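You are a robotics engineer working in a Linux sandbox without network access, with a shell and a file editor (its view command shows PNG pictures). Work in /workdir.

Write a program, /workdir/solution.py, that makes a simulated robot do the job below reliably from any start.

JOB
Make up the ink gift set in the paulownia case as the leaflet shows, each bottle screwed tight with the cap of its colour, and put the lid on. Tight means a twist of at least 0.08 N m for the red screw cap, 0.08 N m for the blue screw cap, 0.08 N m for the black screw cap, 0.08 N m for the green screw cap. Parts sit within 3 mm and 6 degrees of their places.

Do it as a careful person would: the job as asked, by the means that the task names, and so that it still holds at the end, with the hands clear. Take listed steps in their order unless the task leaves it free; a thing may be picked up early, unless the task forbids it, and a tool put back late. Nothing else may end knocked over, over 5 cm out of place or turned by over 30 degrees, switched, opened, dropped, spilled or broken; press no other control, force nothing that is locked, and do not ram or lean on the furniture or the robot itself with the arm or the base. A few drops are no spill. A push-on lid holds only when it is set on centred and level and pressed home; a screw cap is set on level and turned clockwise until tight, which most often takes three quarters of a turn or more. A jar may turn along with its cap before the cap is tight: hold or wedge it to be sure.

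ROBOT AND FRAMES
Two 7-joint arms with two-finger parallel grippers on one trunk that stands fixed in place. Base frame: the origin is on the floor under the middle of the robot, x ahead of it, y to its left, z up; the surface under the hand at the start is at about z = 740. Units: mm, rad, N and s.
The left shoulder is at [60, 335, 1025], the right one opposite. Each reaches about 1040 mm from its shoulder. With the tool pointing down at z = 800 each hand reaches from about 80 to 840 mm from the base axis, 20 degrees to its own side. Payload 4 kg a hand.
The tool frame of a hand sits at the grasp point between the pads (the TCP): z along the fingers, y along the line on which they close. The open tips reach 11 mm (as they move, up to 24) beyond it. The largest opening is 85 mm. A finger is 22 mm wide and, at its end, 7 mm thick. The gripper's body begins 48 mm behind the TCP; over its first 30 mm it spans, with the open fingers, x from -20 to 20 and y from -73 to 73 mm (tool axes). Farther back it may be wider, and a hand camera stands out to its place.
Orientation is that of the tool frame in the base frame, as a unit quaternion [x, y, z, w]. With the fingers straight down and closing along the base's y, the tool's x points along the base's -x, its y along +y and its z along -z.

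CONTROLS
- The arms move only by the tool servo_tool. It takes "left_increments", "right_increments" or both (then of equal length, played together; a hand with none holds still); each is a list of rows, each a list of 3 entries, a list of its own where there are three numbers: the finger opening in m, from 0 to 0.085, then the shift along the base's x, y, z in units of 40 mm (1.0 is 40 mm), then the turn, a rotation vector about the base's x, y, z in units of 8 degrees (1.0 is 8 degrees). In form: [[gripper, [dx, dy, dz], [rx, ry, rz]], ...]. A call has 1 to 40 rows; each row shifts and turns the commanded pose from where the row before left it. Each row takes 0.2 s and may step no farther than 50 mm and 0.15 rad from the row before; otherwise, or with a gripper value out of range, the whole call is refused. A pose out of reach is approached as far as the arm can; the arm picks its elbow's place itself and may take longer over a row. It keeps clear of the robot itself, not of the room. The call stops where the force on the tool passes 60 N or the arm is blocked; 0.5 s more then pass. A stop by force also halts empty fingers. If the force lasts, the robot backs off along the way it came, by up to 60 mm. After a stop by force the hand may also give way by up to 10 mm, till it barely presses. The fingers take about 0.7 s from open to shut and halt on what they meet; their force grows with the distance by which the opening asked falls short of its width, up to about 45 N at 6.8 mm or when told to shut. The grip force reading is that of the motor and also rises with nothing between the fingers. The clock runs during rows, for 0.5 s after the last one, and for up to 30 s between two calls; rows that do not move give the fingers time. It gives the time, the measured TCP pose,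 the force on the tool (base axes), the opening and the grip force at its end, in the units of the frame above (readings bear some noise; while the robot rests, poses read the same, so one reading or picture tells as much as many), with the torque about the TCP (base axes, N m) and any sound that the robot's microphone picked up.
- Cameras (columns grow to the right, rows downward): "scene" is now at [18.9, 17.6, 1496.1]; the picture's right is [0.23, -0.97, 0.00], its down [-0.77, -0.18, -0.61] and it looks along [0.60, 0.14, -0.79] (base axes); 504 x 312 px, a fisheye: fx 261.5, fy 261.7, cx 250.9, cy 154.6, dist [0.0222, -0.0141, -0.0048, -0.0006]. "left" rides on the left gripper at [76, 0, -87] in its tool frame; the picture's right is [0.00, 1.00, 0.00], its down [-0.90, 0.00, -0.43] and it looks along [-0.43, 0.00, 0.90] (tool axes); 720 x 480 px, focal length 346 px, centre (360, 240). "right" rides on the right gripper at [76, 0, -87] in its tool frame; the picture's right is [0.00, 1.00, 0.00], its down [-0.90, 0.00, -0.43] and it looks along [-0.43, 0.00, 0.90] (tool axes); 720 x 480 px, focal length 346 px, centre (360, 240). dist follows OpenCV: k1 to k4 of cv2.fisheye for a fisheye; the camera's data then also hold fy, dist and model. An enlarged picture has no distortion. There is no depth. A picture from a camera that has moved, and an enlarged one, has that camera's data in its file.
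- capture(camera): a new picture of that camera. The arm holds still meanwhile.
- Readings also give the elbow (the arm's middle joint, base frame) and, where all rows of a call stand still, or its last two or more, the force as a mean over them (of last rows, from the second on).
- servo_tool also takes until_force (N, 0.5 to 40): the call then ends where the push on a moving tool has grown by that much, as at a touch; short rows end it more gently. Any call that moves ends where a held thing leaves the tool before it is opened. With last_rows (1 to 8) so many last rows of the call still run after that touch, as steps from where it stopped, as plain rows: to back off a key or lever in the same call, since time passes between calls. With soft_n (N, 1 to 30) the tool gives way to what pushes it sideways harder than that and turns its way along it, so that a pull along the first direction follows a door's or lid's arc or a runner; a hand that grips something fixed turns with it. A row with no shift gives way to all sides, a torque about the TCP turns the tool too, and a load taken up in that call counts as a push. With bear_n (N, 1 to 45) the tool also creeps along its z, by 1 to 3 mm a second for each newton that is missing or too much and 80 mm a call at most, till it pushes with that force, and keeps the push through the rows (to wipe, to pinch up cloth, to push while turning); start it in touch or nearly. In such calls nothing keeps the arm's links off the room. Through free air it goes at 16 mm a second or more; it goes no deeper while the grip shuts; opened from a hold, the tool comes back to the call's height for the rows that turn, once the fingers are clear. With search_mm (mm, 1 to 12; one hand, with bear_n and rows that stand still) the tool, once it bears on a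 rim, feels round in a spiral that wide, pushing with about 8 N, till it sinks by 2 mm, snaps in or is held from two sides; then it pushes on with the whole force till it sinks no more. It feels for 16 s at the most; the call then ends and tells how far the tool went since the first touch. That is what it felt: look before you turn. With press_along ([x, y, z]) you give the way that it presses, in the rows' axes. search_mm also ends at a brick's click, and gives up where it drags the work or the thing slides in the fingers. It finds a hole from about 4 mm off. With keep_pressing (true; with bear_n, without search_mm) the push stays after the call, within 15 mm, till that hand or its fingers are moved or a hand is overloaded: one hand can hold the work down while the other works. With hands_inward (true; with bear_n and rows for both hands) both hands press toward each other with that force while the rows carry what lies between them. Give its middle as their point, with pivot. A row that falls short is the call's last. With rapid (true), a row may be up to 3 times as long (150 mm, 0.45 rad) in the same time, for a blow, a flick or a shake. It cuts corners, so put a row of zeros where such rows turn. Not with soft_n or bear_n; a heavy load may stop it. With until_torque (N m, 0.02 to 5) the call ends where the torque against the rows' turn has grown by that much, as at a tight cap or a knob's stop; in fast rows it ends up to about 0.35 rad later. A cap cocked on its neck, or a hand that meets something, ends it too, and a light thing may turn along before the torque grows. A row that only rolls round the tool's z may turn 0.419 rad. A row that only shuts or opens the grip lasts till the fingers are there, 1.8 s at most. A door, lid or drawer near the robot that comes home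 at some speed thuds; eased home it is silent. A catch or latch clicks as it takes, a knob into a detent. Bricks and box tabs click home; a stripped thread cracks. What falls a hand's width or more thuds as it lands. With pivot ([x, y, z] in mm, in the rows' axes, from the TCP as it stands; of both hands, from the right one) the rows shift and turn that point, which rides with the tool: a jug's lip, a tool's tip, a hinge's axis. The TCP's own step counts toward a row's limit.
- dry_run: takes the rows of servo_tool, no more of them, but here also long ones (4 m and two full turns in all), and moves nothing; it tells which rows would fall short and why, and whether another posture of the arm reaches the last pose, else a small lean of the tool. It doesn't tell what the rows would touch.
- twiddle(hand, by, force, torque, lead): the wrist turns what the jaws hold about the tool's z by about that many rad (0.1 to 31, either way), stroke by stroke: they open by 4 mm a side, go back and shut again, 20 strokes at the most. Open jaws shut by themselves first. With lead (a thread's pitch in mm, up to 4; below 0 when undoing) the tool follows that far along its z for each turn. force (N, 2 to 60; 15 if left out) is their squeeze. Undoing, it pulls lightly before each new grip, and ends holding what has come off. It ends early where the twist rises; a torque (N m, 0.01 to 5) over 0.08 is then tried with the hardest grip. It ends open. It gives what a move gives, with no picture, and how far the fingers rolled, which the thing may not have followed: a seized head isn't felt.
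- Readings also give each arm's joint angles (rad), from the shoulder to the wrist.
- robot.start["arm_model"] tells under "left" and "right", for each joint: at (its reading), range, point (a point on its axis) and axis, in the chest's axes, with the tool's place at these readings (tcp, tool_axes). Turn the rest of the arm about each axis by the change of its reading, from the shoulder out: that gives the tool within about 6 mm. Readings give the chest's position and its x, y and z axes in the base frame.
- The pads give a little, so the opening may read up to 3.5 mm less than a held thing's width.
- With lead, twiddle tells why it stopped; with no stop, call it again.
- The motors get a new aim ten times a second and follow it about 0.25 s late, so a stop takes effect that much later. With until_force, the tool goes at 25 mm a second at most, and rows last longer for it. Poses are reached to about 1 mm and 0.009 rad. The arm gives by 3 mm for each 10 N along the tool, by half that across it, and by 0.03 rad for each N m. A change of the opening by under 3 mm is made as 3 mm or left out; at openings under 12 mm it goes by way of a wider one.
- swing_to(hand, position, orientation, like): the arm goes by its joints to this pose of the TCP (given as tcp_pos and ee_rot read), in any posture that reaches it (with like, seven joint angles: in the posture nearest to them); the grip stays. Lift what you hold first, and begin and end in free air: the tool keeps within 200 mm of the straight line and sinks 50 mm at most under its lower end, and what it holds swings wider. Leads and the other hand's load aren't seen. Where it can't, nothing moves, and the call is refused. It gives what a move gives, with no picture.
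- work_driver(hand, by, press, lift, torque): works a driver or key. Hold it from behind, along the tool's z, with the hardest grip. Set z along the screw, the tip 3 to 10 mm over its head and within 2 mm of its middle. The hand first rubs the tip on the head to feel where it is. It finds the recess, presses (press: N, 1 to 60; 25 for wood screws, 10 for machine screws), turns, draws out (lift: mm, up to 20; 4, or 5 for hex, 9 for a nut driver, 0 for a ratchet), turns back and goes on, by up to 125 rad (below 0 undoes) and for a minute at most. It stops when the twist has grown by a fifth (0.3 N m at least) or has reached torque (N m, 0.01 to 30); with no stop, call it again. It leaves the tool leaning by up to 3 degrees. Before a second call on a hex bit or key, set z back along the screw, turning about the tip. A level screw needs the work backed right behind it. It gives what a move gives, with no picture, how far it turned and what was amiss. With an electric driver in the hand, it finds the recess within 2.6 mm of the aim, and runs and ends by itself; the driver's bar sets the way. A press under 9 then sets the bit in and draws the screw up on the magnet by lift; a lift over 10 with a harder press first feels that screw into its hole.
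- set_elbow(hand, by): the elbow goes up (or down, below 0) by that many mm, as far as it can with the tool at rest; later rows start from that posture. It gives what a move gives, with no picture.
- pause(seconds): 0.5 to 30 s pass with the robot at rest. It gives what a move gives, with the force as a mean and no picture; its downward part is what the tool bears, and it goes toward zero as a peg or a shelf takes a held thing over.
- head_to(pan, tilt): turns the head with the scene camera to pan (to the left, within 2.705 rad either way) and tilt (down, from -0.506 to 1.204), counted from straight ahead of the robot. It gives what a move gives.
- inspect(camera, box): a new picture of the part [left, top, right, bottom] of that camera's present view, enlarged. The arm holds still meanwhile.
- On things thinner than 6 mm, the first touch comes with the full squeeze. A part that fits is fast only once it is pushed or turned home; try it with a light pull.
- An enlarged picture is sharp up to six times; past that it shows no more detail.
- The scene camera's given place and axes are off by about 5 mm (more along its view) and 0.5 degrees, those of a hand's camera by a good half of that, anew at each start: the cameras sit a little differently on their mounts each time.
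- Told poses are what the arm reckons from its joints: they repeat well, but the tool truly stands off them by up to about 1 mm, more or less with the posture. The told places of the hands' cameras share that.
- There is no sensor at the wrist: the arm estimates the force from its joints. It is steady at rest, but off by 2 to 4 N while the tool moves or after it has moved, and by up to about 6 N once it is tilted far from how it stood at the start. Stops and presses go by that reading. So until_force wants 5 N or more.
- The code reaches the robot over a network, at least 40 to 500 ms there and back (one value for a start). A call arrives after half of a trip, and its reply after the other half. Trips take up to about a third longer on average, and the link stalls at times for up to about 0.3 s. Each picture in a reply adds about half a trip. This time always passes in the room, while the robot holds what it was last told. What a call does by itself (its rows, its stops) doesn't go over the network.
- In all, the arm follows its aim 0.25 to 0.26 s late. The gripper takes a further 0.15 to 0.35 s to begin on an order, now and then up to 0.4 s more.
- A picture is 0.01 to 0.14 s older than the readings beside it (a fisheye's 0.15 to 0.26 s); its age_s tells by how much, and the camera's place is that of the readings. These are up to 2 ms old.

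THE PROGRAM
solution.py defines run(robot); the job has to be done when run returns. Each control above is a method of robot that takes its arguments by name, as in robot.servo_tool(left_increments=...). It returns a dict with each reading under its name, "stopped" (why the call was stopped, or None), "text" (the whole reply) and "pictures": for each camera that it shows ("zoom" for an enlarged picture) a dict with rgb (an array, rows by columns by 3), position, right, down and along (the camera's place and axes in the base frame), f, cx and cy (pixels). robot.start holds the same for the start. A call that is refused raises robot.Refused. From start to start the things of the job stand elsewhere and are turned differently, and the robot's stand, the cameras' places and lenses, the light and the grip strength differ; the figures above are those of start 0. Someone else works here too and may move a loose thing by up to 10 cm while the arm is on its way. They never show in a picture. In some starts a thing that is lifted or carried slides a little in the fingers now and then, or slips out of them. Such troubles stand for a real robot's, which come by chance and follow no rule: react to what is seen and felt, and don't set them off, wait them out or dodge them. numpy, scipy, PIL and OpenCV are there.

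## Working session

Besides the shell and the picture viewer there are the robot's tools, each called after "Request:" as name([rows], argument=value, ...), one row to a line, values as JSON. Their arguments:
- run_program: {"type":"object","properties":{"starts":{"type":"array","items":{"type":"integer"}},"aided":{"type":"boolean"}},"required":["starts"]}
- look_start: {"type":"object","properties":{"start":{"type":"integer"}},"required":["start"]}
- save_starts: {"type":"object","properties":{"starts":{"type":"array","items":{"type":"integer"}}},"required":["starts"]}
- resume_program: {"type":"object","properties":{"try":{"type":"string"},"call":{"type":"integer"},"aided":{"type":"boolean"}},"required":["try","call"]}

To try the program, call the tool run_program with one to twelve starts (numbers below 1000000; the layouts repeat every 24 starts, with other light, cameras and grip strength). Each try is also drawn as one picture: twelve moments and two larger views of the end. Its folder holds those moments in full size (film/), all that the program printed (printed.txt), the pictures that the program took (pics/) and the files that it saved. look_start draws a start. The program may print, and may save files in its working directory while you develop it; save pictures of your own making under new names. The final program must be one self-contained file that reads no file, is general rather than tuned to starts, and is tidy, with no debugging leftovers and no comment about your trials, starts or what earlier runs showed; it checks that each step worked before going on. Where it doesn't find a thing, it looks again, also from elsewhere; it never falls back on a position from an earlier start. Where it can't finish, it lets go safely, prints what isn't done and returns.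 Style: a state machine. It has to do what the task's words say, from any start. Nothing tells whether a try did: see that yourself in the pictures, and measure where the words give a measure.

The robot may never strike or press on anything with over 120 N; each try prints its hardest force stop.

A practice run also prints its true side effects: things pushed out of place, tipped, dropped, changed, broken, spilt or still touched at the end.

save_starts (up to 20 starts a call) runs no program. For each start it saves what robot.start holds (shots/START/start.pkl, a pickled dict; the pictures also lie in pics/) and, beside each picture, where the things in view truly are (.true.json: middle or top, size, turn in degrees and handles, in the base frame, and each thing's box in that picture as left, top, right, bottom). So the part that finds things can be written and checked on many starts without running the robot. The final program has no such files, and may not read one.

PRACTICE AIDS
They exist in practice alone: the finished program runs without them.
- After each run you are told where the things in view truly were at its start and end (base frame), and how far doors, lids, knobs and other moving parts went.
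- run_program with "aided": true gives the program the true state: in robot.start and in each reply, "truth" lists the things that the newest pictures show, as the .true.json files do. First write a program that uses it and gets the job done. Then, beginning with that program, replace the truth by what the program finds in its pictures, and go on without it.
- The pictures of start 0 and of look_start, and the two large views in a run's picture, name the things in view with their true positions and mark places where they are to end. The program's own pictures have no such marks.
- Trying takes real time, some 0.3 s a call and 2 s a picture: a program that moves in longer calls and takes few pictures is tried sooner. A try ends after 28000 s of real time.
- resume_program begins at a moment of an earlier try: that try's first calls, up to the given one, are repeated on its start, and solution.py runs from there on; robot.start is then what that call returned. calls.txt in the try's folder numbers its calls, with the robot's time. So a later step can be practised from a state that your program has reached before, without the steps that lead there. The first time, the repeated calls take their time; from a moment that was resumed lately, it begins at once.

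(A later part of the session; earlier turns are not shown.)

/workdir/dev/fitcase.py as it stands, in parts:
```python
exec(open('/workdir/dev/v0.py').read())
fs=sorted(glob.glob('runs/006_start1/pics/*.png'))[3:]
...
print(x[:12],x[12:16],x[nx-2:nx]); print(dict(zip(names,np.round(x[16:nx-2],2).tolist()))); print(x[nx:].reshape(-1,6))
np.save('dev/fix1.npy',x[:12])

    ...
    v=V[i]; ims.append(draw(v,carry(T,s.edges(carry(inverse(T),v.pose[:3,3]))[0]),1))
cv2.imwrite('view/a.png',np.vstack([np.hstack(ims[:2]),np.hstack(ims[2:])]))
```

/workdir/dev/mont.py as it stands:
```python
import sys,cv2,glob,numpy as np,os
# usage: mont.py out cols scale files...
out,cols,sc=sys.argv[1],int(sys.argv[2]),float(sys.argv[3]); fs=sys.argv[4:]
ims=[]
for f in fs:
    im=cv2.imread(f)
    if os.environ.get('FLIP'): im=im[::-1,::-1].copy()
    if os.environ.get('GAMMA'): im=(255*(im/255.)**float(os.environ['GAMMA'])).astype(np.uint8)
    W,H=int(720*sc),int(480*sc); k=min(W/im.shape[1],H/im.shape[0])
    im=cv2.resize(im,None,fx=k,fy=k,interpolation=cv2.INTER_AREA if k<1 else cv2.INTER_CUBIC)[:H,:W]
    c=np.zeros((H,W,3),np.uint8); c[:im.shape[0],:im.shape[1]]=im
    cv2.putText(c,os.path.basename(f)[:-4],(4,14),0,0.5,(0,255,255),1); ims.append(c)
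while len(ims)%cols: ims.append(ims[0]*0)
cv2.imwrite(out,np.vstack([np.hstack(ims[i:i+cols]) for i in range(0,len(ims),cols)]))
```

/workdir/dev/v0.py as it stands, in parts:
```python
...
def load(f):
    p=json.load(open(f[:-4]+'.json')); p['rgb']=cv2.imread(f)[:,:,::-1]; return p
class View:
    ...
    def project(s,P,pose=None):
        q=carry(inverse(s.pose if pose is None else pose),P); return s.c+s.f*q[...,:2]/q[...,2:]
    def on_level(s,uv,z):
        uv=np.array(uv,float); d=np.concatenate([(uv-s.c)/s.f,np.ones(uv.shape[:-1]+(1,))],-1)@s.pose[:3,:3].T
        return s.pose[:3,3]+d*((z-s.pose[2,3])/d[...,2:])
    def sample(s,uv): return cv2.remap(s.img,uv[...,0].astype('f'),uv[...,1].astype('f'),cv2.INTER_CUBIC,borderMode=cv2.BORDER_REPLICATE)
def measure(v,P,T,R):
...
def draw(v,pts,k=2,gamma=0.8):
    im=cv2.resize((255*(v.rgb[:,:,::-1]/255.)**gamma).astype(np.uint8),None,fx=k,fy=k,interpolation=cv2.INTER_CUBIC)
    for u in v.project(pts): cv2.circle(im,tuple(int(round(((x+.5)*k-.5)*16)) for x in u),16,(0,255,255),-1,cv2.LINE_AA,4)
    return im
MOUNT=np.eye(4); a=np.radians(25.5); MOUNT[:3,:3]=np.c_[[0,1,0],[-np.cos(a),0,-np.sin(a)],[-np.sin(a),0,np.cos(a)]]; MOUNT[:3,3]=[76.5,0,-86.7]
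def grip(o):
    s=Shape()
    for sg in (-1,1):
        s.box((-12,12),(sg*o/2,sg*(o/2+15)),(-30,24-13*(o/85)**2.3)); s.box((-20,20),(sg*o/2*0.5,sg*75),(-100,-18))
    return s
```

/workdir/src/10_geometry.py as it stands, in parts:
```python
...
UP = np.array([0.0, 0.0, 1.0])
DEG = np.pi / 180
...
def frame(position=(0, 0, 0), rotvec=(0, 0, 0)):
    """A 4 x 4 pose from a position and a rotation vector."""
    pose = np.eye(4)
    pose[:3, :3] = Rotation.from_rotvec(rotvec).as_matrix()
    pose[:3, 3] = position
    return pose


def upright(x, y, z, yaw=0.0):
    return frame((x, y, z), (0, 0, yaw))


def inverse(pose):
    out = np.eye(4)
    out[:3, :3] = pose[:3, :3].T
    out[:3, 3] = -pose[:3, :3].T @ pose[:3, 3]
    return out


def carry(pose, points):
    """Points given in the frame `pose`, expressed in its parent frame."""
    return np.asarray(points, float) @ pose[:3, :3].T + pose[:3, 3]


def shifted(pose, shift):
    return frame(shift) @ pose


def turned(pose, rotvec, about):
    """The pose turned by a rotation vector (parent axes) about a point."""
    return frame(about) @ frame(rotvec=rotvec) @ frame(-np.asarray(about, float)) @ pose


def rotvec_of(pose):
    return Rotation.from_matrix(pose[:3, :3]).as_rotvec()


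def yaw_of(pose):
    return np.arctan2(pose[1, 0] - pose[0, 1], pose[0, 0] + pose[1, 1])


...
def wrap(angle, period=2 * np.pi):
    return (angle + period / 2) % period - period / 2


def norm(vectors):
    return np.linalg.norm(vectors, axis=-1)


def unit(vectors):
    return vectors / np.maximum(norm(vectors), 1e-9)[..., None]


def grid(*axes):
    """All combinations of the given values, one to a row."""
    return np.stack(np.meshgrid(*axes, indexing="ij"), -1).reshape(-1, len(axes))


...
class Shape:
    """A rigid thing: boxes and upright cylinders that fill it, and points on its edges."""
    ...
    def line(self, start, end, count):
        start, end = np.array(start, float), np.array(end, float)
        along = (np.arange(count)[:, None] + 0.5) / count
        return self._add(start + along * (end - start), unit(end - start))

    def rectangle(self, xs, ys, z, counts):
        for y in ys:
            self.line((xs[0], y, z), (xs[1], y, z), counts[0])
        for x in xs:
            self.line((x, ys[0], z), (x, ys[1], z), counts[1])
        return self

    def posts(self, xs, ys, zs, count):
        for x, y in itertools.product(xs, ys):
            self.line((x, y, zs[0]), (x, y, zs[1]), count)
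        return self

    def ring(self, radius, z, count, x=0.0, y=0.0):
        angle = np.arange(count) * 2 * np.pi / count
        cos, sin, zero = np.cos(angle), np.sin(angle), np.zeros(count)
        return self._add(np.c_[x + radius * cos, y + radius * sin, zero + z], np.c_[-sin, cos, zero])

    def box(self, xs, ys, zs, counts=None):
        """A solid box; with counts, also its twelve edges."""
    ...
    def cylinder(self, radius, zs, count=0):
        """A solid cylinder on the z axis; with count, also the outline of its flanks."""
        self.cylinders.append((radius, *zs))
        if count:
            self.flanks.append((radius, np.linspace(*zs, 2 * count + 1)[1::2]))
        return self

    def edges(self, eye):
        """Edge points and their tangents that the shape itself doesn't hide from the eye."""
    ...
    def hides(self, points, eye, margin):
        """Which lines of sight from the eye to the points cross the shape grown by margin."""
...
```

```bash
cd /workdir
cat > dev/fitgen.py <<'E'
exec(open('/workdir/dev/v0.py').read())
np.set_printoptions(precision=2,suppress=True,linewidth=160)
fx=np.load('dev/fix1.npy'); FIX={'r':frame(fx[:3],fx[3:6]*DEG),'l':frame(fx[6:9],fx[9:]*DEG)}
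pm=lambda a:(-a,a)
OUT=[]
def fit(name,fn,d0,p0,files,show,Rs=(6,4,3,2,1.5)):
    V=[View(load(f'runs/005_start1/pics/{f[1:]}_zoom.png'),FIX[f[0]]) for f in files]; B=[v.pose.copy() for v in V]
    names=list(d0); x0=np.r_[p0,list(d0.values()),np.zeros(3*len(V))].astype(float); x=x0.copy(); k=3+len(names)
    def setup(x):
        for i,v in enumerate(V): v.pose=shifted(B[i],x[k+3*i:k+3*i+3])
        return upright(x[0],x[1],740,x[2]*DEG),fn(*x[3:k])
    for R in Rs:
        T,s=setup(x); M=[]
        for v in V:
            P=carry(T,s.points); eye=v.pose[:3,3]; tool=v.told@inverse(MOUNT)
            vis=~s.hides(s.points,carry(inverse(T),eye),-.05)&~grip(85).hides(carry(inverse(tool),P),carry(inverse(tool),eye),3)
            m,n,ok=measure(v,P,s.tangents@T[:3,:3].T,R); ok&=vis; M.append((ok,m[ok],n[ok]))
        def res(x):
            T,s=setup(x); P=carry(T,s.points)
            return np.concatenate([((v.project(P[ok])-m)*n).sum(1) for v,(ok,m,n) in zip(V,M)]+[(x-x0)[3:k]*(R/4)**3,x[k:]*.5]*4)
        x=optimize.least_squares(res,x,loss='soft_l1',f_scale=R/6,max_nfev=10).x
    print(name,x[:3],dict(zip(names,np.round(x[3:k],2).tolist())),x[k:],round(np.median(np.abs(res(x))),2))
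    T,s=setup(x)
    for i in show: v=V[i]; OUT.append(draw(v,carry(T,s.edges(carry(inverse(T),v.pose[:3,3]))[0]),1))
def bed(L,W,H,gl,gw,gz,a,b,fz):
    s=Shape().box((-L,a),pm(W),(0,H),(20,10,4)).box((b,L),pm(W),(0,H),(20,10,4)).box((a,b),pm(W),(0,fz),(8,0,0))
    s.rectangle((-gl,a),pm(gw),H,(14,5)).rectangle((b,gl),pm(gw),H,(14,5))
    s.boxes=[]
    for sg in (-1,1):
        for xs in ((-L,a),(b,L)): s.box(xs,(sg*gw,sg*W),(0,H))
        s.box((sg*gl,sg*L),pm(W),(0,H))
    s.box((-L,a),pm(W),(0,gz)).box((b,L),pm(W),(0,gz)).box((a,b),pm(W),(0,fz)).rectangle((-gl,a),pm(gw),gz,(14,5)).rectangle((b,gl),pm(gw),gz,(14,5))
    return s
fit('bed',bed,dict(L=119,W=16.5,H=24,gl=82,gw=6.5,gz=17,a=-8,b=22,fz=7),[581,-364,-88],['r024','r027'],[1])
def lid(L,W,H,hl,hw,hz): return Shape().box(pm(L),pm(W),(0,H),(30,14,6)).box(pm(hl),pm(hw),(H,hz),(20,5,4))
fit('lid',lid,dict(L=130,W=52,H=38,hl=45,hw=8,hz=52),[728,-389,-70],['r029','r027','r024'],[0])
def rest(L,W,bz,pl,pz,nw,nz):
    s=Shape().box(pm(pl),pm(W),(0,bz),(30,0,0))
    for sg in (-1,1):
        s.box((sg*pl,sg*L),pm(nw),(0,nz),(0,5,0))
        for t in (-1,1): s.box((sg*pl,sg*L),(t*nw,t*W),(0,pz)).rectangle((sg*pl,sg*L),(t*nw,t*W),pz,(5,5))
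    return s.posts(pm(L),pm(W),(0,pz),5)
fit('rest',rest,dict(L=60,W=15,bz=4,pl=50,pz=18,nw=5.5,nz=12),[678,-139.5,-79],['r010','r017','r019','r022'],[2,3],(12,10,8,6,4,3,2,1.5))
def rack(L,y0,y1,H,top,sy,s0,sp,gp,gw,sl,ll,t):
    s=Shape().box(pm(L),(y0,y1),(0,H),(30,12,3)).box(pm(ll),pm(t),(H,top),(30,2,4))
    for k in range(4): s.box((s0+sp*k-t,s0+sp*k+t),(sy-sl,sy+sl),(H,top),(2,10,4))
    for k in (-1.5,-.5,.5,1.5): s.posts((k*gp-gw,k*gp+gw),(-t,),(H,top),5)
    return s
fit('rack',rack,dict(L=130,y0=-78,y1=12,H=14,top=38,sy=-44,s0=-90,sp=60,gp=49,gw=2.8,sl=24,ll=122,t=2.5),[728,176,-92],['l052','l055','l057','r011'],[1,2],(12,10,8,6,4,3,2,1.5))
def bottle(W,h1,w2,h2,r,H,lw,l0,l1,iw,iz):
    return Shape().box(pm(W),pm(W),(0,h1),(12,12,8)).rectangle(pm(w2),pm(w2),h2,(12,12)).ring(r,H,30).cylinder(10,(h2,H-.5)).line((-lw,-W,l0),(lw,-W,l0),10).line((-lw,-W,l1),(lw,-W,l1),10).posts(pm(lw),(-W,),(l0,l1),6)
fit('bottle',bottle,dict(W=21.5,h1=30,w2=18.5,h2=34,r=8.5,H=51,lw=16,l0=10,l1=25,iw=18.5,iz=30),[509,182,111],['l038','l041','l043','l046','l048'],[1,3])
def cup(r,ri,H,b0,b1): return Shape().ring(r,H,40).ring(ri,H,40).cylinder(r-.3,(0,H-1)).ring(r,b0,40).ring(r,b1,40)
fit('cup',cup,dict(r=20.7,ri=18.3,H=48,b0=37,b1=41),[369,-119,0],['r034'],[0])
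while len(OUT)%3: OUT.append(OUT[0]*0)
cv2.imwrite('view/a.png',cv2.resize(np.vstack([np.hstack(OUT[i:i+3]) for i in range(0,len(OUT),3)]),None,fx=.85,fy=.85,interpolation=cv2.INTER_AREA))
E
python3 dev/fitgen.py; python3 - <<'E'
import pickle,numpy as np
o=pickle.load(open('/workdir/runs/007_start2/steps.pkl','rb'))
for k,v in o.items(): print(k,[v[i][6:13] for i in (0,20)])
E
```

```text
bed [ 581.65 -364.79  -87.89] {'L': 119.2, 'W': 16.71, 'H': 23.57, 'gl': 82.19, 'gw': 6.72, 'gz': 17.91, 'a': -8.19, 'b': 21.96, 'fz': 11.39} [-0.12  0.06  0.3   0.12 -0.06 -0.32] 0.15
lid [ 728.67 -390.05  -70.47] {'L': 130.78, 'W': 52.53, 'H': 37.81, 'hl': 45.08, 'hw': 7.41, 'hz': 51.44} [-0.23 -0.67  0.63  0.54  0.14 -0.59 -0.16  0.32  0.1 ] 0.18
rest [ 677.76 -141.39  -78.8 ] {'L': 59.97, 'W': 15.85, 'bz': 4.66, 'pl': 48.34, 'pz': 17.76, 'nw': 5.73, 'nz': 13.13} [-0.27  0.21 -0.16  0.21 -0.07 -0.07 -0.14  0.23  0.41  0.19 -0.44 -0.18] 0.2
rack [728.11 176.8  -91.63] {'L': 131.53, 'y0': -76.05, 'y1': 16.17, 'H': 16.77, 'top': 37.49, 'sy': -44.03, 's0': -90.01, 'sp': 60.02, 'gp': 49.04, 'gw': 2.85, 'sl': 23.95, 'll': 122.16, 't': 2.51} [ 0.26  0.37 -0.59  0.08  0.15 -0.32  0.19 -0.05 -0.33 -2.08 -0.63  3.64] 0.19
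bottle [508.8  181.88 110.71] {'W': 21.21, 'h1': 30.11, 'w2': 18.05, 'h2': 33.76, 'r': 8.44, 'H': 49.95, 'lw': 15.17, 'l0': 4.26, 'l1': 21.75, 'iw': 18.5, 'iz': 30.0} [-0.1   0.04 -1.64 -1.89 -0.39 -0.18  0.67 -0.91 -0.27  0.53  0.36 -0.23 -0.2   0.71 -0.66] 0.21
cup [ 369.2  -119.16    1.13] {'r': 21.05, 'ri': 18.43, 'H': 48.54, 'b0': 36.36, 'b1': 41.18} [ 0. -0. -0.] 0.07
x [[539.8, -60.4, 850.1, 0.708, 0.707, 0.0, 0.0], [541.7, -59.8, 850.1, 0.708, 0.707, 0.0, 0.0]]
y [[540.4, -60.2, 850.2, 0.708, 0.707, 0.0, 0.0], [539.7, -58.2, 850.2, 0.708, 0.707, 0.0, 0.0]]
z [[540.4, -60.2, 850.4, 0.708, 0.707, 0.0, 0.0], [540.4, -60.2, 848.3, 0.708, 0.707, 0.0, 0.0]]
rz [[540.4, -60.1, 850.2, 0.708, 0.707, 0.0, 0.0], [540.5, -60.1, 850.2, 0.699, 0.716, 0.0, 0.0]]
rx [[540.1, -60.4, 850.1, 0.708, 0.707, 0.0, 0.0], [540.1, -60.5, 850.1, 0.708, 0.706, 0.009, -0.012]]
```

View /workdir/view/a.png

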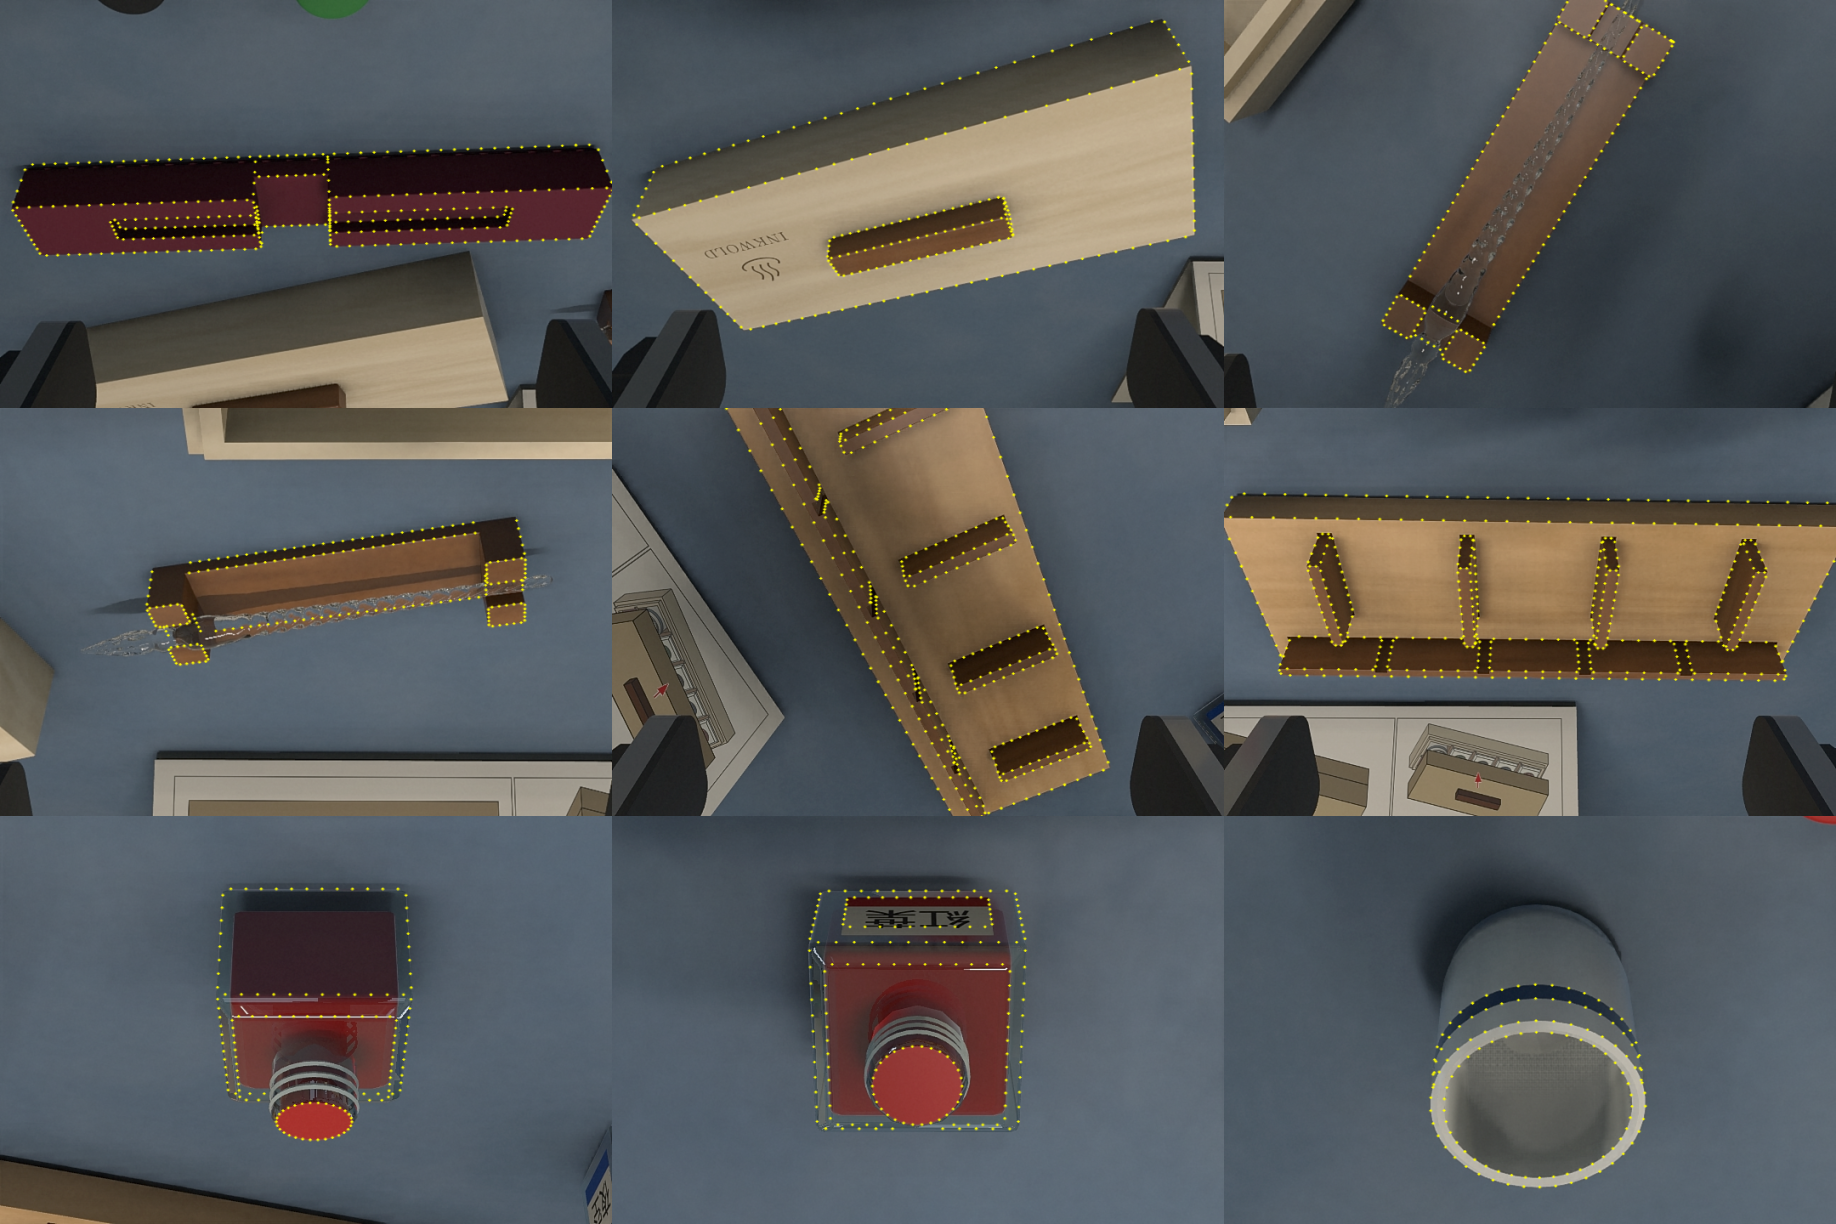

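```bash
cd /workdir
cat > dev/stats.py <<'E'
exec(open('/workdir/dev/v0.py').read())
import pickle
np.set_printoptions(precision=2,suppress=True,linewidth=160)
S={}; tabs=[]; fs=[]
for s in range(40):
    d=pickle.load(open(f'shots/{s}/start.pkl','rb'))
    for c in ('left','right'):
        v=View(d['pictures'][c]); tool=v.told@inverse(MOUNT); eye=v.pose[:3,3]; fs.append([v.f,*v.c,*(carry(inverse(frame(d[c+'_tcp_pos'],Rotation.from_quat(d[c+'_ee_rot']).as_rotvec())),eye)),np.degrees(np.arccos(v.pose[:3,2]@Rotation.from_quat(d[c+'_ee_rot']).as_matrix()[:,2]))])
        def col(P):
            P=np.atleast_2d(P); uv=v.project(P); ok=(uv>4).all(1)&(uv<[715,475]).all(1)&~grip(85).hides(carry(inverse(tool),P),carry(inverse(tool),eye),8)
            return v.sample(uv[ok][None])[0] if ok.any() else np.zeros((0,3))
        t=col(grid(np.arange(250,800,10),np.arange(-500,500,10),[740.])); tab=np.median(t,0); tabs.append(tab)
        def add(k,cs):
            for cc in cs:
                l=np.log((cc+8)/(tab+8)); S.setdefault(k,[]).append([l[0]-l[1],l[2]-l[1],l.mean()])
        add('table',t[::20])
        for th in json.load(open(f'shots/{s}/pics/000_{c}.true.json'))['things']:
            n=th['name']; T=upright(*th['centre'][:2],740,th['yaw']*DEG)
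            if 'cap' in n:
                add(n,col(carry(T,[0,0,16])))
            if 'bottle' in n:
                add(n+' disc',col(carry(T,[0,0,50])))
                u=np.r_[unit(eye[:2]-T[:2,3]),0]; add(n+' body',col(T[:3,3]+u*14+UP*33))
            if 'bed' in n: add(n,col(carry(T,[[100,0,24],[-100,0,24]])))
            if 'lid' in n: add(n,col(carry(T,[[-100,0,38],[0,35,38],[0,-35,38]]))); add('handle',col(carry(T,[[0,0,52]])))
            if 'long' in n: add('rack',col(carry(T,[[0,-60,17],[60,-60,17]])))
            if 'glass pen' in n: add('rest',col(carry(T,[[-9,-8,5]])))
            if 'cup' in n: add('cup',col(carry(T,[[0,0,48]])))
for k,v in sorted(S.items()):
    v=np.array(v); print(f'{k:32s}',len(v),*[np.percentile(v[:,i],[8,50,92]) for i in range(3)])
print(np.percentile(tabs,[0,50,100],0)); print(np.mean(fs,0),np.std(fs,0))
ims=[pickle.load(open(f'shots/{s}/start.pkl','rb'))['pictures'][c]['rgb'][:380,:,::-1] for s,c in ((2,'left'),(8,'left'),(9,'left'),(18,'left'),(22,'right'),(14,'right'),(10,'left'),(4,'right'),(35,'right'))]
cv2.imwrite('view/a.png',cv2.resize(np.vstack([np.hstack(ims[i:i+3]) for i in (0,3,6)]),None,fx=.85,fy=.85,interpolation=cv2.INTER_AREA))
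E
python3 dev/stats.py
```

```text
black screw cap                  38 [0.09 0.12 0.14] [-0.14 -0.11 -0.08] [-0.91 -0.61 -0.1 ]
blue screw cap                   41 [-0.43 -0.27  0.01] [0.17 0.43 0.49] [-0.26  0.03  0.39]
cup                              33 [0.1  0.12 0.15] [-0.16 -0.14 -0.12] [-0.16 -0.04  0.55]
flocked pen bed                  71 [0.9  0.93 0.96] [0.06 0.09 0.13] [-0.82 -0.6  -0.46]
green screw cap                  8 [-0.63 -0.58 -0.32] [-0.77 -0.75 -0.5 ] [-0.27 -0.14  0.05]
handle                           5 [0.47 0.48 0.49] [-0.57 -0.52 -0.49] [-0.3  -0.2  -0.11]
paulownia case lid               22 [0.14 0.21 0.24] [-0.33 -0.3  -0.28] [0.51 0.62 0.74]
rack                             42 [0.34 0.38 0.4 ] [-0.49 -0.45 -0.42] [0.28 0.37 0.43]
red screw cap                    47 [0.56 1.27 1.44] [-0.24 -0.18 -0.11] [-0.47 -0.17  0.36]
rest                             7 [0.47 0.5  0.52] [-0.5  -0.45 -0.43] [-0.24 -0.19 -0.1 ]
square black ink bottle body     42 [0.01 0.07 0.13] [-0.17 -0.12 -0.08] [-1.66 -1.09 -0.18]
square black ink bottle disc     37 [0.08 0.11 0.14] [-0.13 -0.1  -0.04] [-0.87 -0.59 -0.28]
square blue ink bottle body      33 [-0.23 -0.03  0.09] [0.01 0.47 0.67] [-0.98 -0.6   0.32]
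square blue ink bottle disc      27 [-0.36 -0.24 -0.07] [0.22 0.39 0.44] [-0.14  0.01  0.19]
square green ink bottle body     39 [-0.86 -0.37  0.02] [-0.79 -0.49 -0.19] [-1.25 -0.78 -0.05]
square green ink bottle disc     37 [-0.62 -0.5  -0.13] [-0.76 -0.66 -0.37] [-0.47 -0.21  0.18]
square red ink bottle body       38 [0.48 1.16 1.69] [-0.2  -0.13 -0.1 ] [-1.02 -0.64  0.09]
square red ink bottle disc       33 [0.88 1.15 1.39] [-0.21 -0.16 -0.12] [-0.34 -0.11  0.19]
table                            8777 [-0.04 -0.01  0.25] [-0.31  0.01  0.04] [-0.3  -0.    0.48]
[[ 60.06  68.56  72.82]
 [ 87.94  98.05 106.61]
 [134.13 139.08 156.99]]
[346.   359.5  239.5   76.25  -0.17 -86.36  25.49] [0.   0.   0.   0.52 0.51 0.37 0.07]
```

View /workdir/view/a.png

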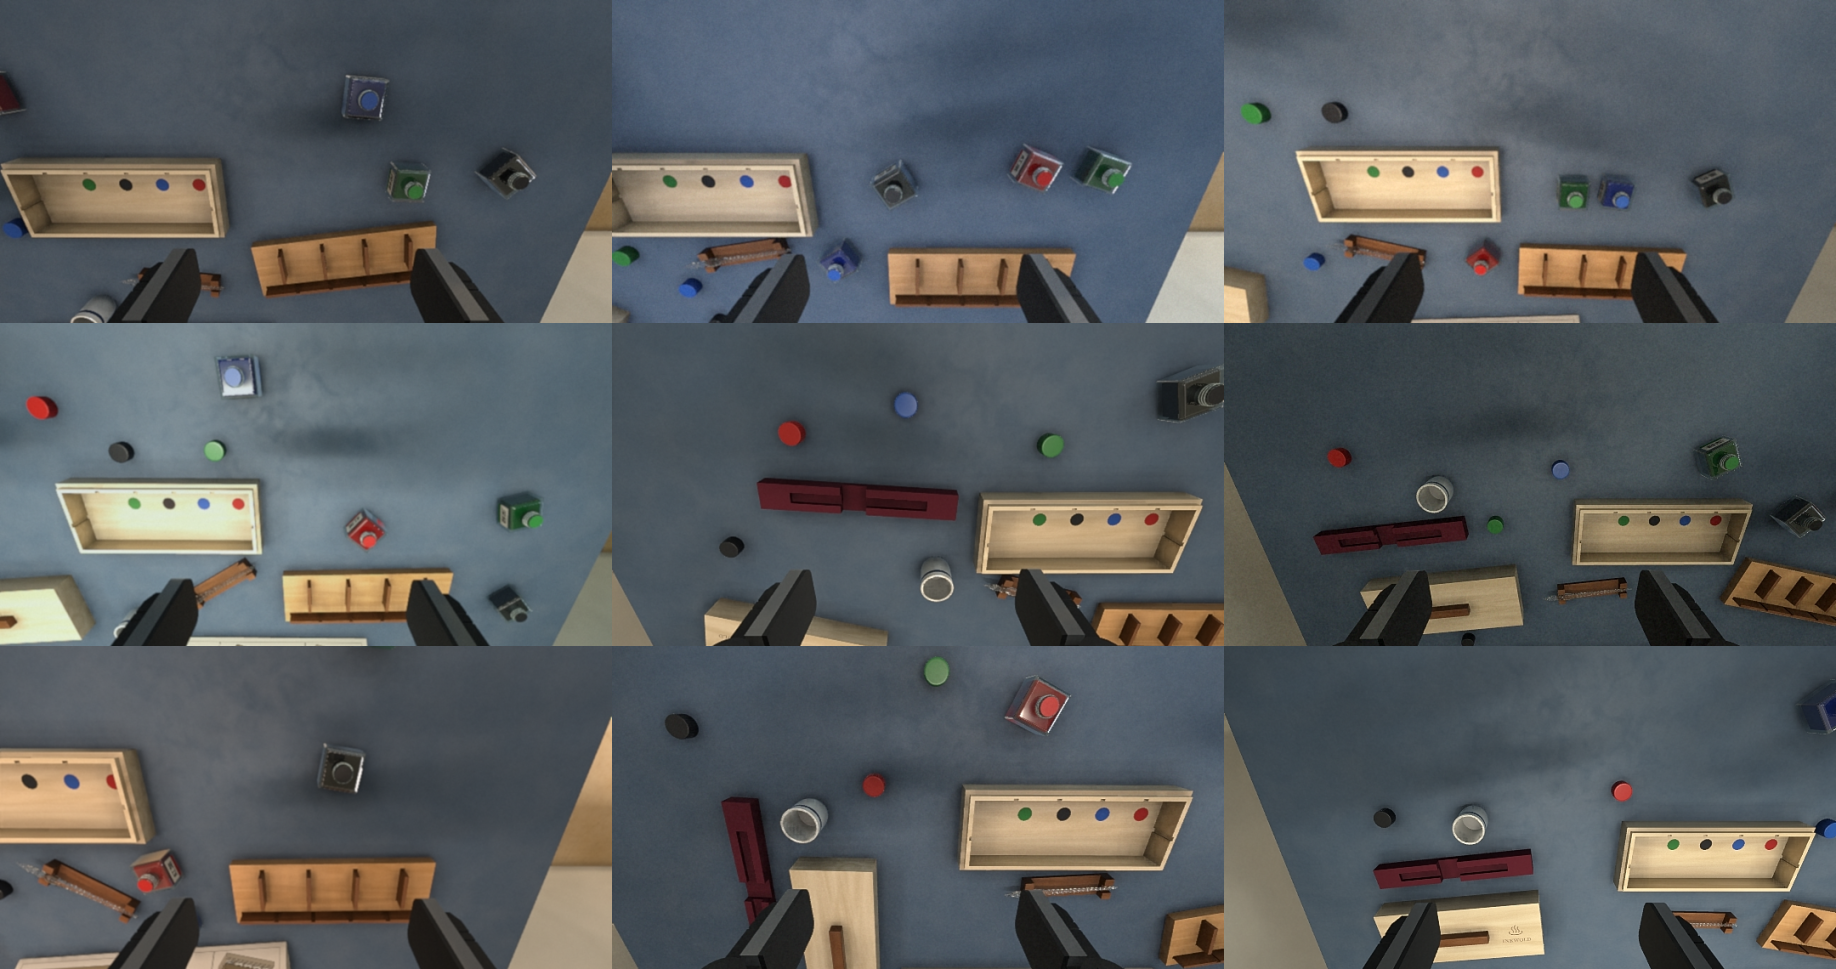

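```bash
cd /workdir; cat > /tmp/t.py <<'E'
exec(open('/workdir/dev/v0.py').read())
np.set_printoptions(precision=1,suppress=True,linewidth=200)
fx=np.load('dev/fix1.npy'); FIX={'r':frame(fx[:3],fx[3:6]*DEG),'l':frame(fx[6:9],fx[9:]*DEG)}
# gripper silhouette from the side: tcp at (430.3,-169.8,900.2)
for f,o in (('126',85),('129',60),('132',43),('136',25),('139',12),('142',0)):
    v=View(load(f'runs/006_start1/pics/{f}_zoom.png'),FIX['l'])
    xs=np.arange(-76,76,.25); zs=np.arange(30,-100,-.25)
    P=np.stack(np.broadcast_arrays(430.3+xs[None],-169.8+11,900.2-zs[:,None]),-1)
    m=v.sample(v.project(P)).mean(-1)<95
    tip=zs[m.any(1)][0]; out=[]
    for d in (2,4,5,6,7,8,12,20,30,36,40,45,50,60,70,80,90):
        r=xs[m[np.argmin(abs(zs-(tip-d)))]]; out.append(f'{d}:{(r.max()-r.min())/2-o/2:.1f}')
    print(o,'tip',tip,' '.join(out))
# leaflet corners by triangulation
def tri(obs):
    A=np.zeros((3,3));b=np.zeros(3)
    for v,uv in obs:
        d=unit(v.on_level(uv,0)-v.pose[:3,3]); M=np.eye(3)-np.outer(d,d); A+=M;b+=M@v.pose[:3,3]
    return np.linalg.solve(A,b)
v=View(load('runs/004_start1/pics/006_right.png'),FIX['r']); w=View(load('runs/004_start1/pics/004_zoom.png'))
im=np.zeros((504,1224+504,3),np.uint8); im[:480,:720]=v.rgb; im[:,720:1224]=w.rgb; im[:480,1224:]=load('runs/005_start1/pics/029_zoom.png')['rgb'][:,-504:]; cv2.imwrite('view/a.png',im[:,:,::-1])
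E
python3 /tmp/t.py
```

```text
85 tip 11.0 2:6.6 4:6.8 5:6.8 6:6.8 7:11.2 8:11.6 12:13.0 20:13.0 30:12.9 36:13.1 40:15.5 45:27.1 50:31.9 60:31.0 70:29.8 80:28.5 90:27.2
60 tip 18.75 2:6.5 4:6.5 5:6.5 6:6.8 7:11.4 8:11.9 12:13.1 20:13.0 30:13.1 36:13.2 40:15.8 45:27.6 50:32.0 60:33.4 70:34.6 80:36.0 90:37.2
43 tip 22.0 2:6.5 4:6.5 5:6.5 6:6.5 7:11.5 8:11.8 12:13.0 20:13.1 30:13.1 36:13.2 40:15.6 45:27.4 50:32.1 60:35.0 70:38.0 80:41.0 90:44.0
25 tip 23.75 2:6.5 4:6.6 5:6.6 6:6.6 7:11.5 8:12.0 12:13.2 20:13.2 30:13.2 36:13.5 40:15.9 45:28.0 50:32.5 60:37.4 70:42.1 80:47.0 90:51.8
12 tip 24.25 2:6.5 4:6.5 5:6.5 6:6.5 7:11.8 8:12.0 12:13.2 20:13.2 30:13.4 36:13.5 40:16.0 45:28.2 50:32.9 60:39.1 70:45.5 80:51.8 90:57.8
0 tip 23.75 2:5.5 4:5.5 5:5.5 6:5.5 7:10.8 8:11.0 12:12.4 20:12.2 30:12.4 36:12.6 40:15.5 45:27.9 50:32.4 60:40.6 70:48.8 80:56.9 90:60.9
```

View /workdir/view/a.png

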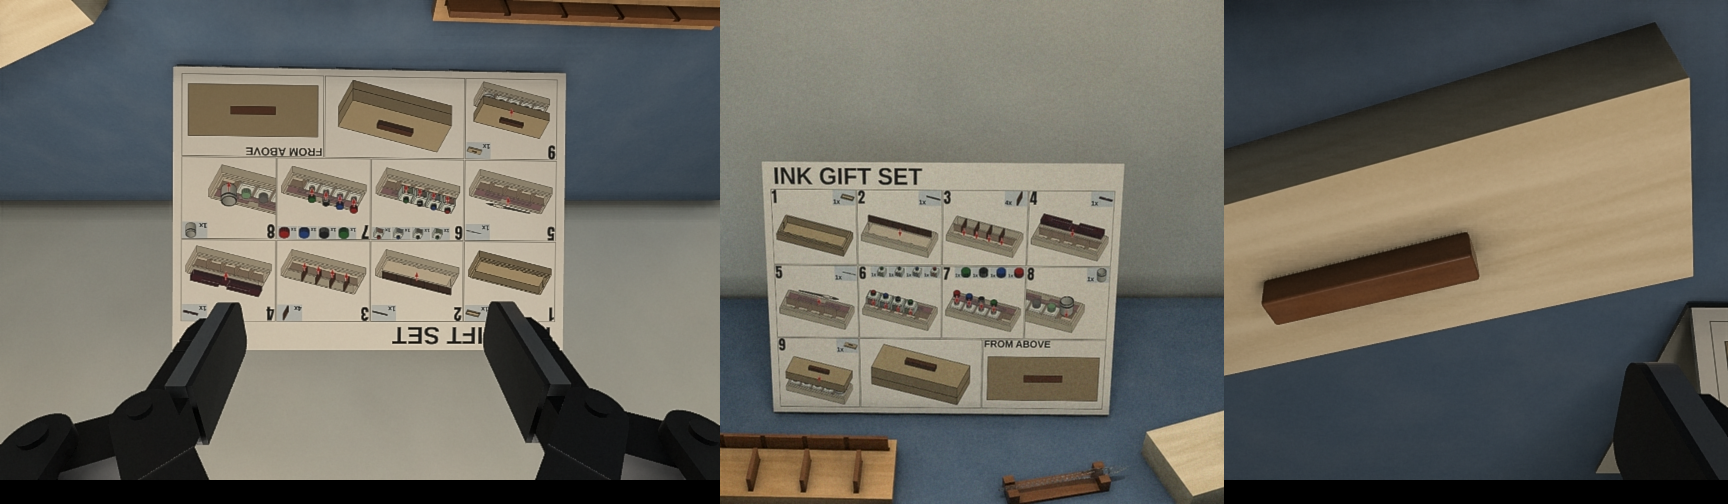

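```bash
cd /workdir; cat >> /tmp/t.py <<'E'
for a,b in (((173,66),(390,415)),((566,72),(53,412)),((172,349),(405,164)),((563,350),(42,162))): print(tri([(v,a),(w,b)]))
E
python3 /tmp/t.py | tail -4
cat > src/20_things.py <<'E'
# ---------------------------------------------------------------- the things (mm)
# Each has its origin in the middle of its foot and its length along x.

TABLE = 740.0
FLOOR, LEDGE, RIM = 6.0, 29.0, 37.0
CELL_Y = -20.0
CELLS = (-98.0, -49.0, 0.0, 49.0, 98.0)
GROOVES = (-73.5, -24.5, 24.5, 73.5)
LONG_GROOVE_Y = 4.5
INKS = ("red", "blue", "black", "green")


def both(half, middle=0.0):
    return (middle - half, middle + half)


def case_shape():
    shape = Shape().box(both(130), both(52), (0, FLOOR))
    shape.rectangle(both(130), both(52), LEDGE, (30, 14)).posts(both(130), both(52), (0, LEDGE), 4)
    shape.rectangle(both(125), both(47), RIM, (30, 14)).rectangle(both(120), both(42), RIM, (30, 14))
    for sign in (-1, 1):
        for length, width, height in ((125, 47, RIM), (130, 52, LEDGE)):
            shape.box(both(length), (sign * 42, sign * width), (0, height))
            shape.box((sign * 120, sign * length), both(width), (0, height))
    shape.posts(both(120), both(2.8, LONG_GROOVE_Y), (12, RIM), 4)
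    for groove, cell in zip(GROOVES, CELLS):
        shape.posts(both(2.8, groove), [-42], (12, RIM), 3).ring(8.9, FLOOR, 16, cell, -16)
    return shape


def long_divider_shape():
    shape = Shape().box(both(122), both(2.5), (0, 30), (44, 2, 8))
    for groove in GROOVES:
        shape.posts(both(2.8, groove), [-2.5], (0, 30), 4)
    return shape


def bed_shape():
    shape = Shape().box(both(119), both(16.5), (0, 12))
    shape.rectangle(both(119), both(16.5), 0, (20, 4)).posts(both(119), both(16.5), (0, 24), 4)
    shape.rectangle((-8, 22), both(16.5), 12, (6, 0)).posts((-8, 22), both(16.5), (12, 24), 2)
    for sign, gap in ((-1, -8), (1, 22)):
        shape.rectangle((gap, sign * 119), both(16.5), 24, (16, 8))
        shape.rectangle((gap, sign * 82), both(6.5), 24, (10, 3))
        shape.box((gap, sign * 119), both(16.5), (0, 24))
    return shape


def rest_shape():
    shape = Shape().box(both(60), both(16), (0, 5)).rectangle(both(48), both(16), 5, (20, 0))
    for along, across in itertools.product((-1, 1), repeat=2):
        xs, ys = (along * 48, along * 60), (across * 5.7, across * 16)
        shape.box(xs, ys, (0, 18)).rectangle(xs, ys, 18, (3, 3))
    return shape.posts(both(60), both(16), (0, 18), 3)


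def bottle_shape():
    shape = Shape().box(both(21.3), both(21.3), (0, 30.5)).box(both(18), both(18), (30.5, 34))
    shape.rectangle(both(21.3), both(21.3), 30.5, (12, 12)).rectangle(both(18), both(18), 34, (10, 10))
    shape.rectangle(both(21.3), both(21.3), 0.3, (8, 8)).posts(both(21.3), both(21.3), (0, 30), 5)
    return shape.ring(8.4, 50.6, 28).cylinder(10, (34, 50.4))


def cup_shape():
    shape = Shape().ring(21, 48, 36).ring(18.5, 48, 36).ring(21, 36, 24).ring(21, 41, 24)
    return shape.cylinder(21, (8, 48), 8).cylinder(19, (0, 8))


def leaflet_shape():
    shape = Shape()
    for height in range(0, 280, 20):
        shape.box(both(215), (0.45 * height, 190), (height, height + 20))
    return shape


SHAPES = {
    "case": case_shape(),
    "rack": Shape().box(both(131.5), both(46), (0, 17), (30, 12, 3)),
    "rest": rest_shape(),
    "leaflet": leaflet_shape(),
    "long divider": long_divider_shape(),
    "short divider": Shape().box(both(24), both(2.5), (0, 30), (14, 3, 8)),
    "pen bed": bed_shape(),
    "pen": Shape().box(both(79), both(4), (0, 8)),
    "bottle": bottle_shape(),
    "cap": Shape().ring(12.2, 15.8, 36).ring(12.5, 0, 24).cylinder(12.5, (0, 15.5), 4),
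    "cup": cup_shape(),
    "lid": Shape().box(both(130), both(52), (0, 38), (30, 14, 5))
                  .box(both(45), both(7), (38, 52), (16, 4, 3)),
}


def finger_reach(opening):
    """How far the finger tips stand beyond the TCP."""
    return float(np.interp(opening, (0, 12, 25, 43, 60, 85), (23.8, 24.1, 23.6, 21.8, 18.7, 11.0)))


def hand_shape(opening):
    """The gripper with its camera and wrist, in the tool frame."""
    shape, half, tip = Shape(), opening / 2, finger_reach(opening)
    for sign in (-1, 1):
        shape.box(both(11), (sign * half, sign * (half + 7)), (tip - 7, tip))
        shape.box(both(11), (sign * half, sign * (half + 13.5)), (tip - 40, tip - 6))
        shape.box(both(19), (sign * half / 2, sign * (half + 33)), (tip - 55, tip - 40))
        shape.box(both(19), (0, sign * (half / 2 + 46)), (tip - 72, tip - 55))
    shape.box(both(20), both(72), (-90, -48)).box((45, 105), both(50), (-135, -84))
    return shape.cylinder(46, (-350, -75))


E
cat > src/50_hand.py <<'E'
# ---------------------------------------------------------------- the arms

DOWN = frame(rotvec=(0, np.pi, 0))
WRIST = np.array([0.0, 0.0, -309.4])
REACH = 722.0
PARK = np.array([300.0, 480.0, 1050.0])
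ROW_SHIFT, ROW_TURN, CALL_ROWS = 44.0, 0.14, 40


def pointing_down(position, yaw):
    """A tool pose with the fingers down; at yaw 0 the camera is on the robot's side."""
    return upright(*position, yaw) @ DOWN


def heading(tool):
    return yaw_of(tool @ DOWN)


def lean_of(tool):
    """The rotation vector that leans the tool out of the vertical."""
    return rotvec_of(tool @ inverse(pointing_down((0, 0, 0), heading(tool))))


def between(start, end, share):
    pose = frame(rotvec=share * rotvec_of(end @ inverse(start))) @ start
    pose[:3, 3] = start[:3, 3] + share * (end[:3, 3] - start[:3, 3])
    return pose


def paced(poses, pace, turn=ROW_TURN):
    """One pose for each row along a path, starting and ending gently."""
    costs = [max(norm(b[:3, 3] - a[:3, 3]) / pace, norm(rotvec_of(b @ inverse(a))) / turn, 1e-6)
             for a, b in zip(poses, poses[1:])]
    marks = np.r_[0, np.cumsum(costs)]
    ease = 0.35 if pace > 12 else 1.0
    for count in itertools.count(1):
        rank = np.minimum(np.arange(count), np.arange(count)[::-1])
        steps = np.minimum(1.0, ease * (rank + 1))
        if steps.sum() >= marks[-1]:
            break
    spots = np.interp(np.cumsum(steps) / steps.sum() * marks[-1], marks, np.arange(len(poses)))
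    legs = np.minimum(spots.astype(int), len(poses) - 2)
    return [between(poses[leg], poses[leg + 1], spot - leg) for leg, spot in zip(legs, spots)]


class Hand:
    """One arm with its gripper and camera."""

    def __init__(self, robot, name):
        self.robot, self.name = robot, name
        self.side = 1 if name == "left" else -1
        self.shoulder = np.array([60.0, 335.0 * self.side, 1025.0])
        self.camera_error = np.eye(4)
        self.read(robot.start)
        self.aim, self.grip = self.pose.copy(), 85.0

    def read(self, reply):
        turn = Rotation.from_quat(reply[self.name + "_ee_rot"]).as_rotvec()
        self.pose = frame(reply[self.name + "_tcp_pos"], turn)
        self.force = np.array(reply[self.name + "_ft_force"])
        self.torque = np.array(reply[self.name + "_wrist_torque"])
        self.opening = reply[self.name + "_opening"]
        self.report = reply["text"]

    def overreach(self, tool):
        """By how much the wrist would lie beyond the stretched arm."""
        return norm(carry(tool, WRIST) - self.shoulder) - REACH

    def inward(self, point):
        return unit((self.shoulder - point) * (1, 1, 0))

    def pulled_in(self, tool):
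        """The pose, moved toward the shoulder as far as the reach demands."""
        for _ in range(4):
            tool = shifted(tool, self.inward(carry(tool, WRIST)) * max(0.0, self.overreach(tool)))
        return tool

    def bearing(self, tool):
        away = -self.inward(carry(tool, WRIST))
        return np.arctan2(away[1], away[0])

    def winding(self, tool):
        """How far the last joint is wound from its outer stop, from 0 to a full turn."""
        return (self.side * (heading(tool) - self.bearing(tool)) + 8 * DEG) % (2 * np.pi)

    def unwound_heading(self, tool):
        return self.bearing(tool) + self.side * (self.winding(tool) - 8 * DEG)

    def present_heading(self):
        """The heading of the aim, counted on from the side that the wrist is really wound to."""
        expected = self.bearing(self.aim) + self.side * (2.75 - self.last_joint) / 0.9
        return expected + wrap(heading(self.aim) - expected)

    def play(self, poses, **options):
        """Runs through the poses, a row for each. Tells whether all rows were run."""
        for first in range(0, len(poses), CALL_ROWS):
            rows = []
            for pose in poses[first:first + CALL_ROWS]:
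                shift = np.round(pose[:3, 3] - self.aim[:3, 3], 1)
                turn = rotvec_of(pose @ inverse(self.aim))
                rows.append([self.grip / 1000, (shift / 40).tolist(), (turn / (8 * DEG)).tolist()])
                self.aim = frame(self.aim[:3, 3] + shift, rotvec_of(pose))
            reply = self.robot.servo_tool(**{self.name + "_increments": rows}, **options)
            self.read(reply)
            if reply["stopped"]:
                self.aim = self.pose.copy()
                return False
        return True

    def move(self, *poses, pace=ROW_SHIFT, rest=0, **options):
        path = paced([self.aim, *poses], pace)
        return self.play(path + path[-1:] * rest, **options)

    def set_grip(self, opening):
        if opening != self.grip:
            self.grip = float(opening)
            self.play([self.aim])

    def route(self, goal, height):
        """Up to the height, across with the wrist kept within its range, and down to the goal."""
        yaws = self.present_heading(), self.unwound_heading(goal)
        ends = [np.r_[pose[:2, 3], max(height, pose[2, 3])] for pose in (self.aim, goal)]
        leans = lean_of(self.aim), lean_of(goal)
        poses = []
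        for share in np.linspace(0, 1, 25):
            place, yaw, lean = (a + share * (b - a) for a, b in (ends, yaws, leans))
            poses.append(self.pulled_in(turned(pointing_down(place, yaw), lean, place)))
        return poses + [goal]

    def travel(self, goal, height):
        return self.move(*self.route(goal, height), rest=2)

    def park(self):
        place = PARK * (1, self.side, 1)
        self.travel(pointing_down(place, self.side * 90 * DEG), TABLE + 150)


E
python3 - <<'E'
s=open('/workdir/src/50_hand.py').read()
s=s.replace('''        self.report = reply["text"]''','''        self.last_joint = reply[self.name + "_joint angles"][6]
        self.report = reply["text"]''')
open('/workdir/src/50_hand.py','w').write(s)
E
cat src/10_geometry.py src/20_things.py src/50_hand.py > solution.py; cat >> solution.py <<'E'
def run(robot):
    H=[Hand(robot,n) for n in ('left','right')]
    def rep(h): print(h.name,np.round(h.pose[:3,3]-h.aim[:3,3],1),np.round(rotvec_of(h.pose@inverse(h.aim))/DEG,1),round(h.winding(h.aim)/DEG),h.last_joint,file=log)
    log=open('log.txt','w')
    H.sort(key=lambda h:h.side*h.pose[1,3])
    for h in H: h.grip=12; h.park(); rep(h)
    robot.head_to(pan=-0.05,tilt=0.93)
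    robot.inspect(camera='scene',box=[110,16,390,296])
    for h in H:
        for x,y,z,yaw in ((290,260,1050,0),(570,360,1030,8),(610,200,1010,-8)):
            h.travel(pointing_down((x,y*h.side,z),yaw*DEG*h.side),900); rep(h); robot.capture(camera=h.name)
        for yaw in (0,90,180,270):
            h.travel(pointing_down((560,-20,900),yaw*DEG*h.side),900); rep(h); robot.capture(camera=h.name)
        h.park(); rep(h)
    log.close()
E
```

```text
[ 788.  -213.5  752.1]
[804.5 205.5 739.4]
[ 927.9 -212.5 1009.4]
[ 946.   198.9 1005.2]
```

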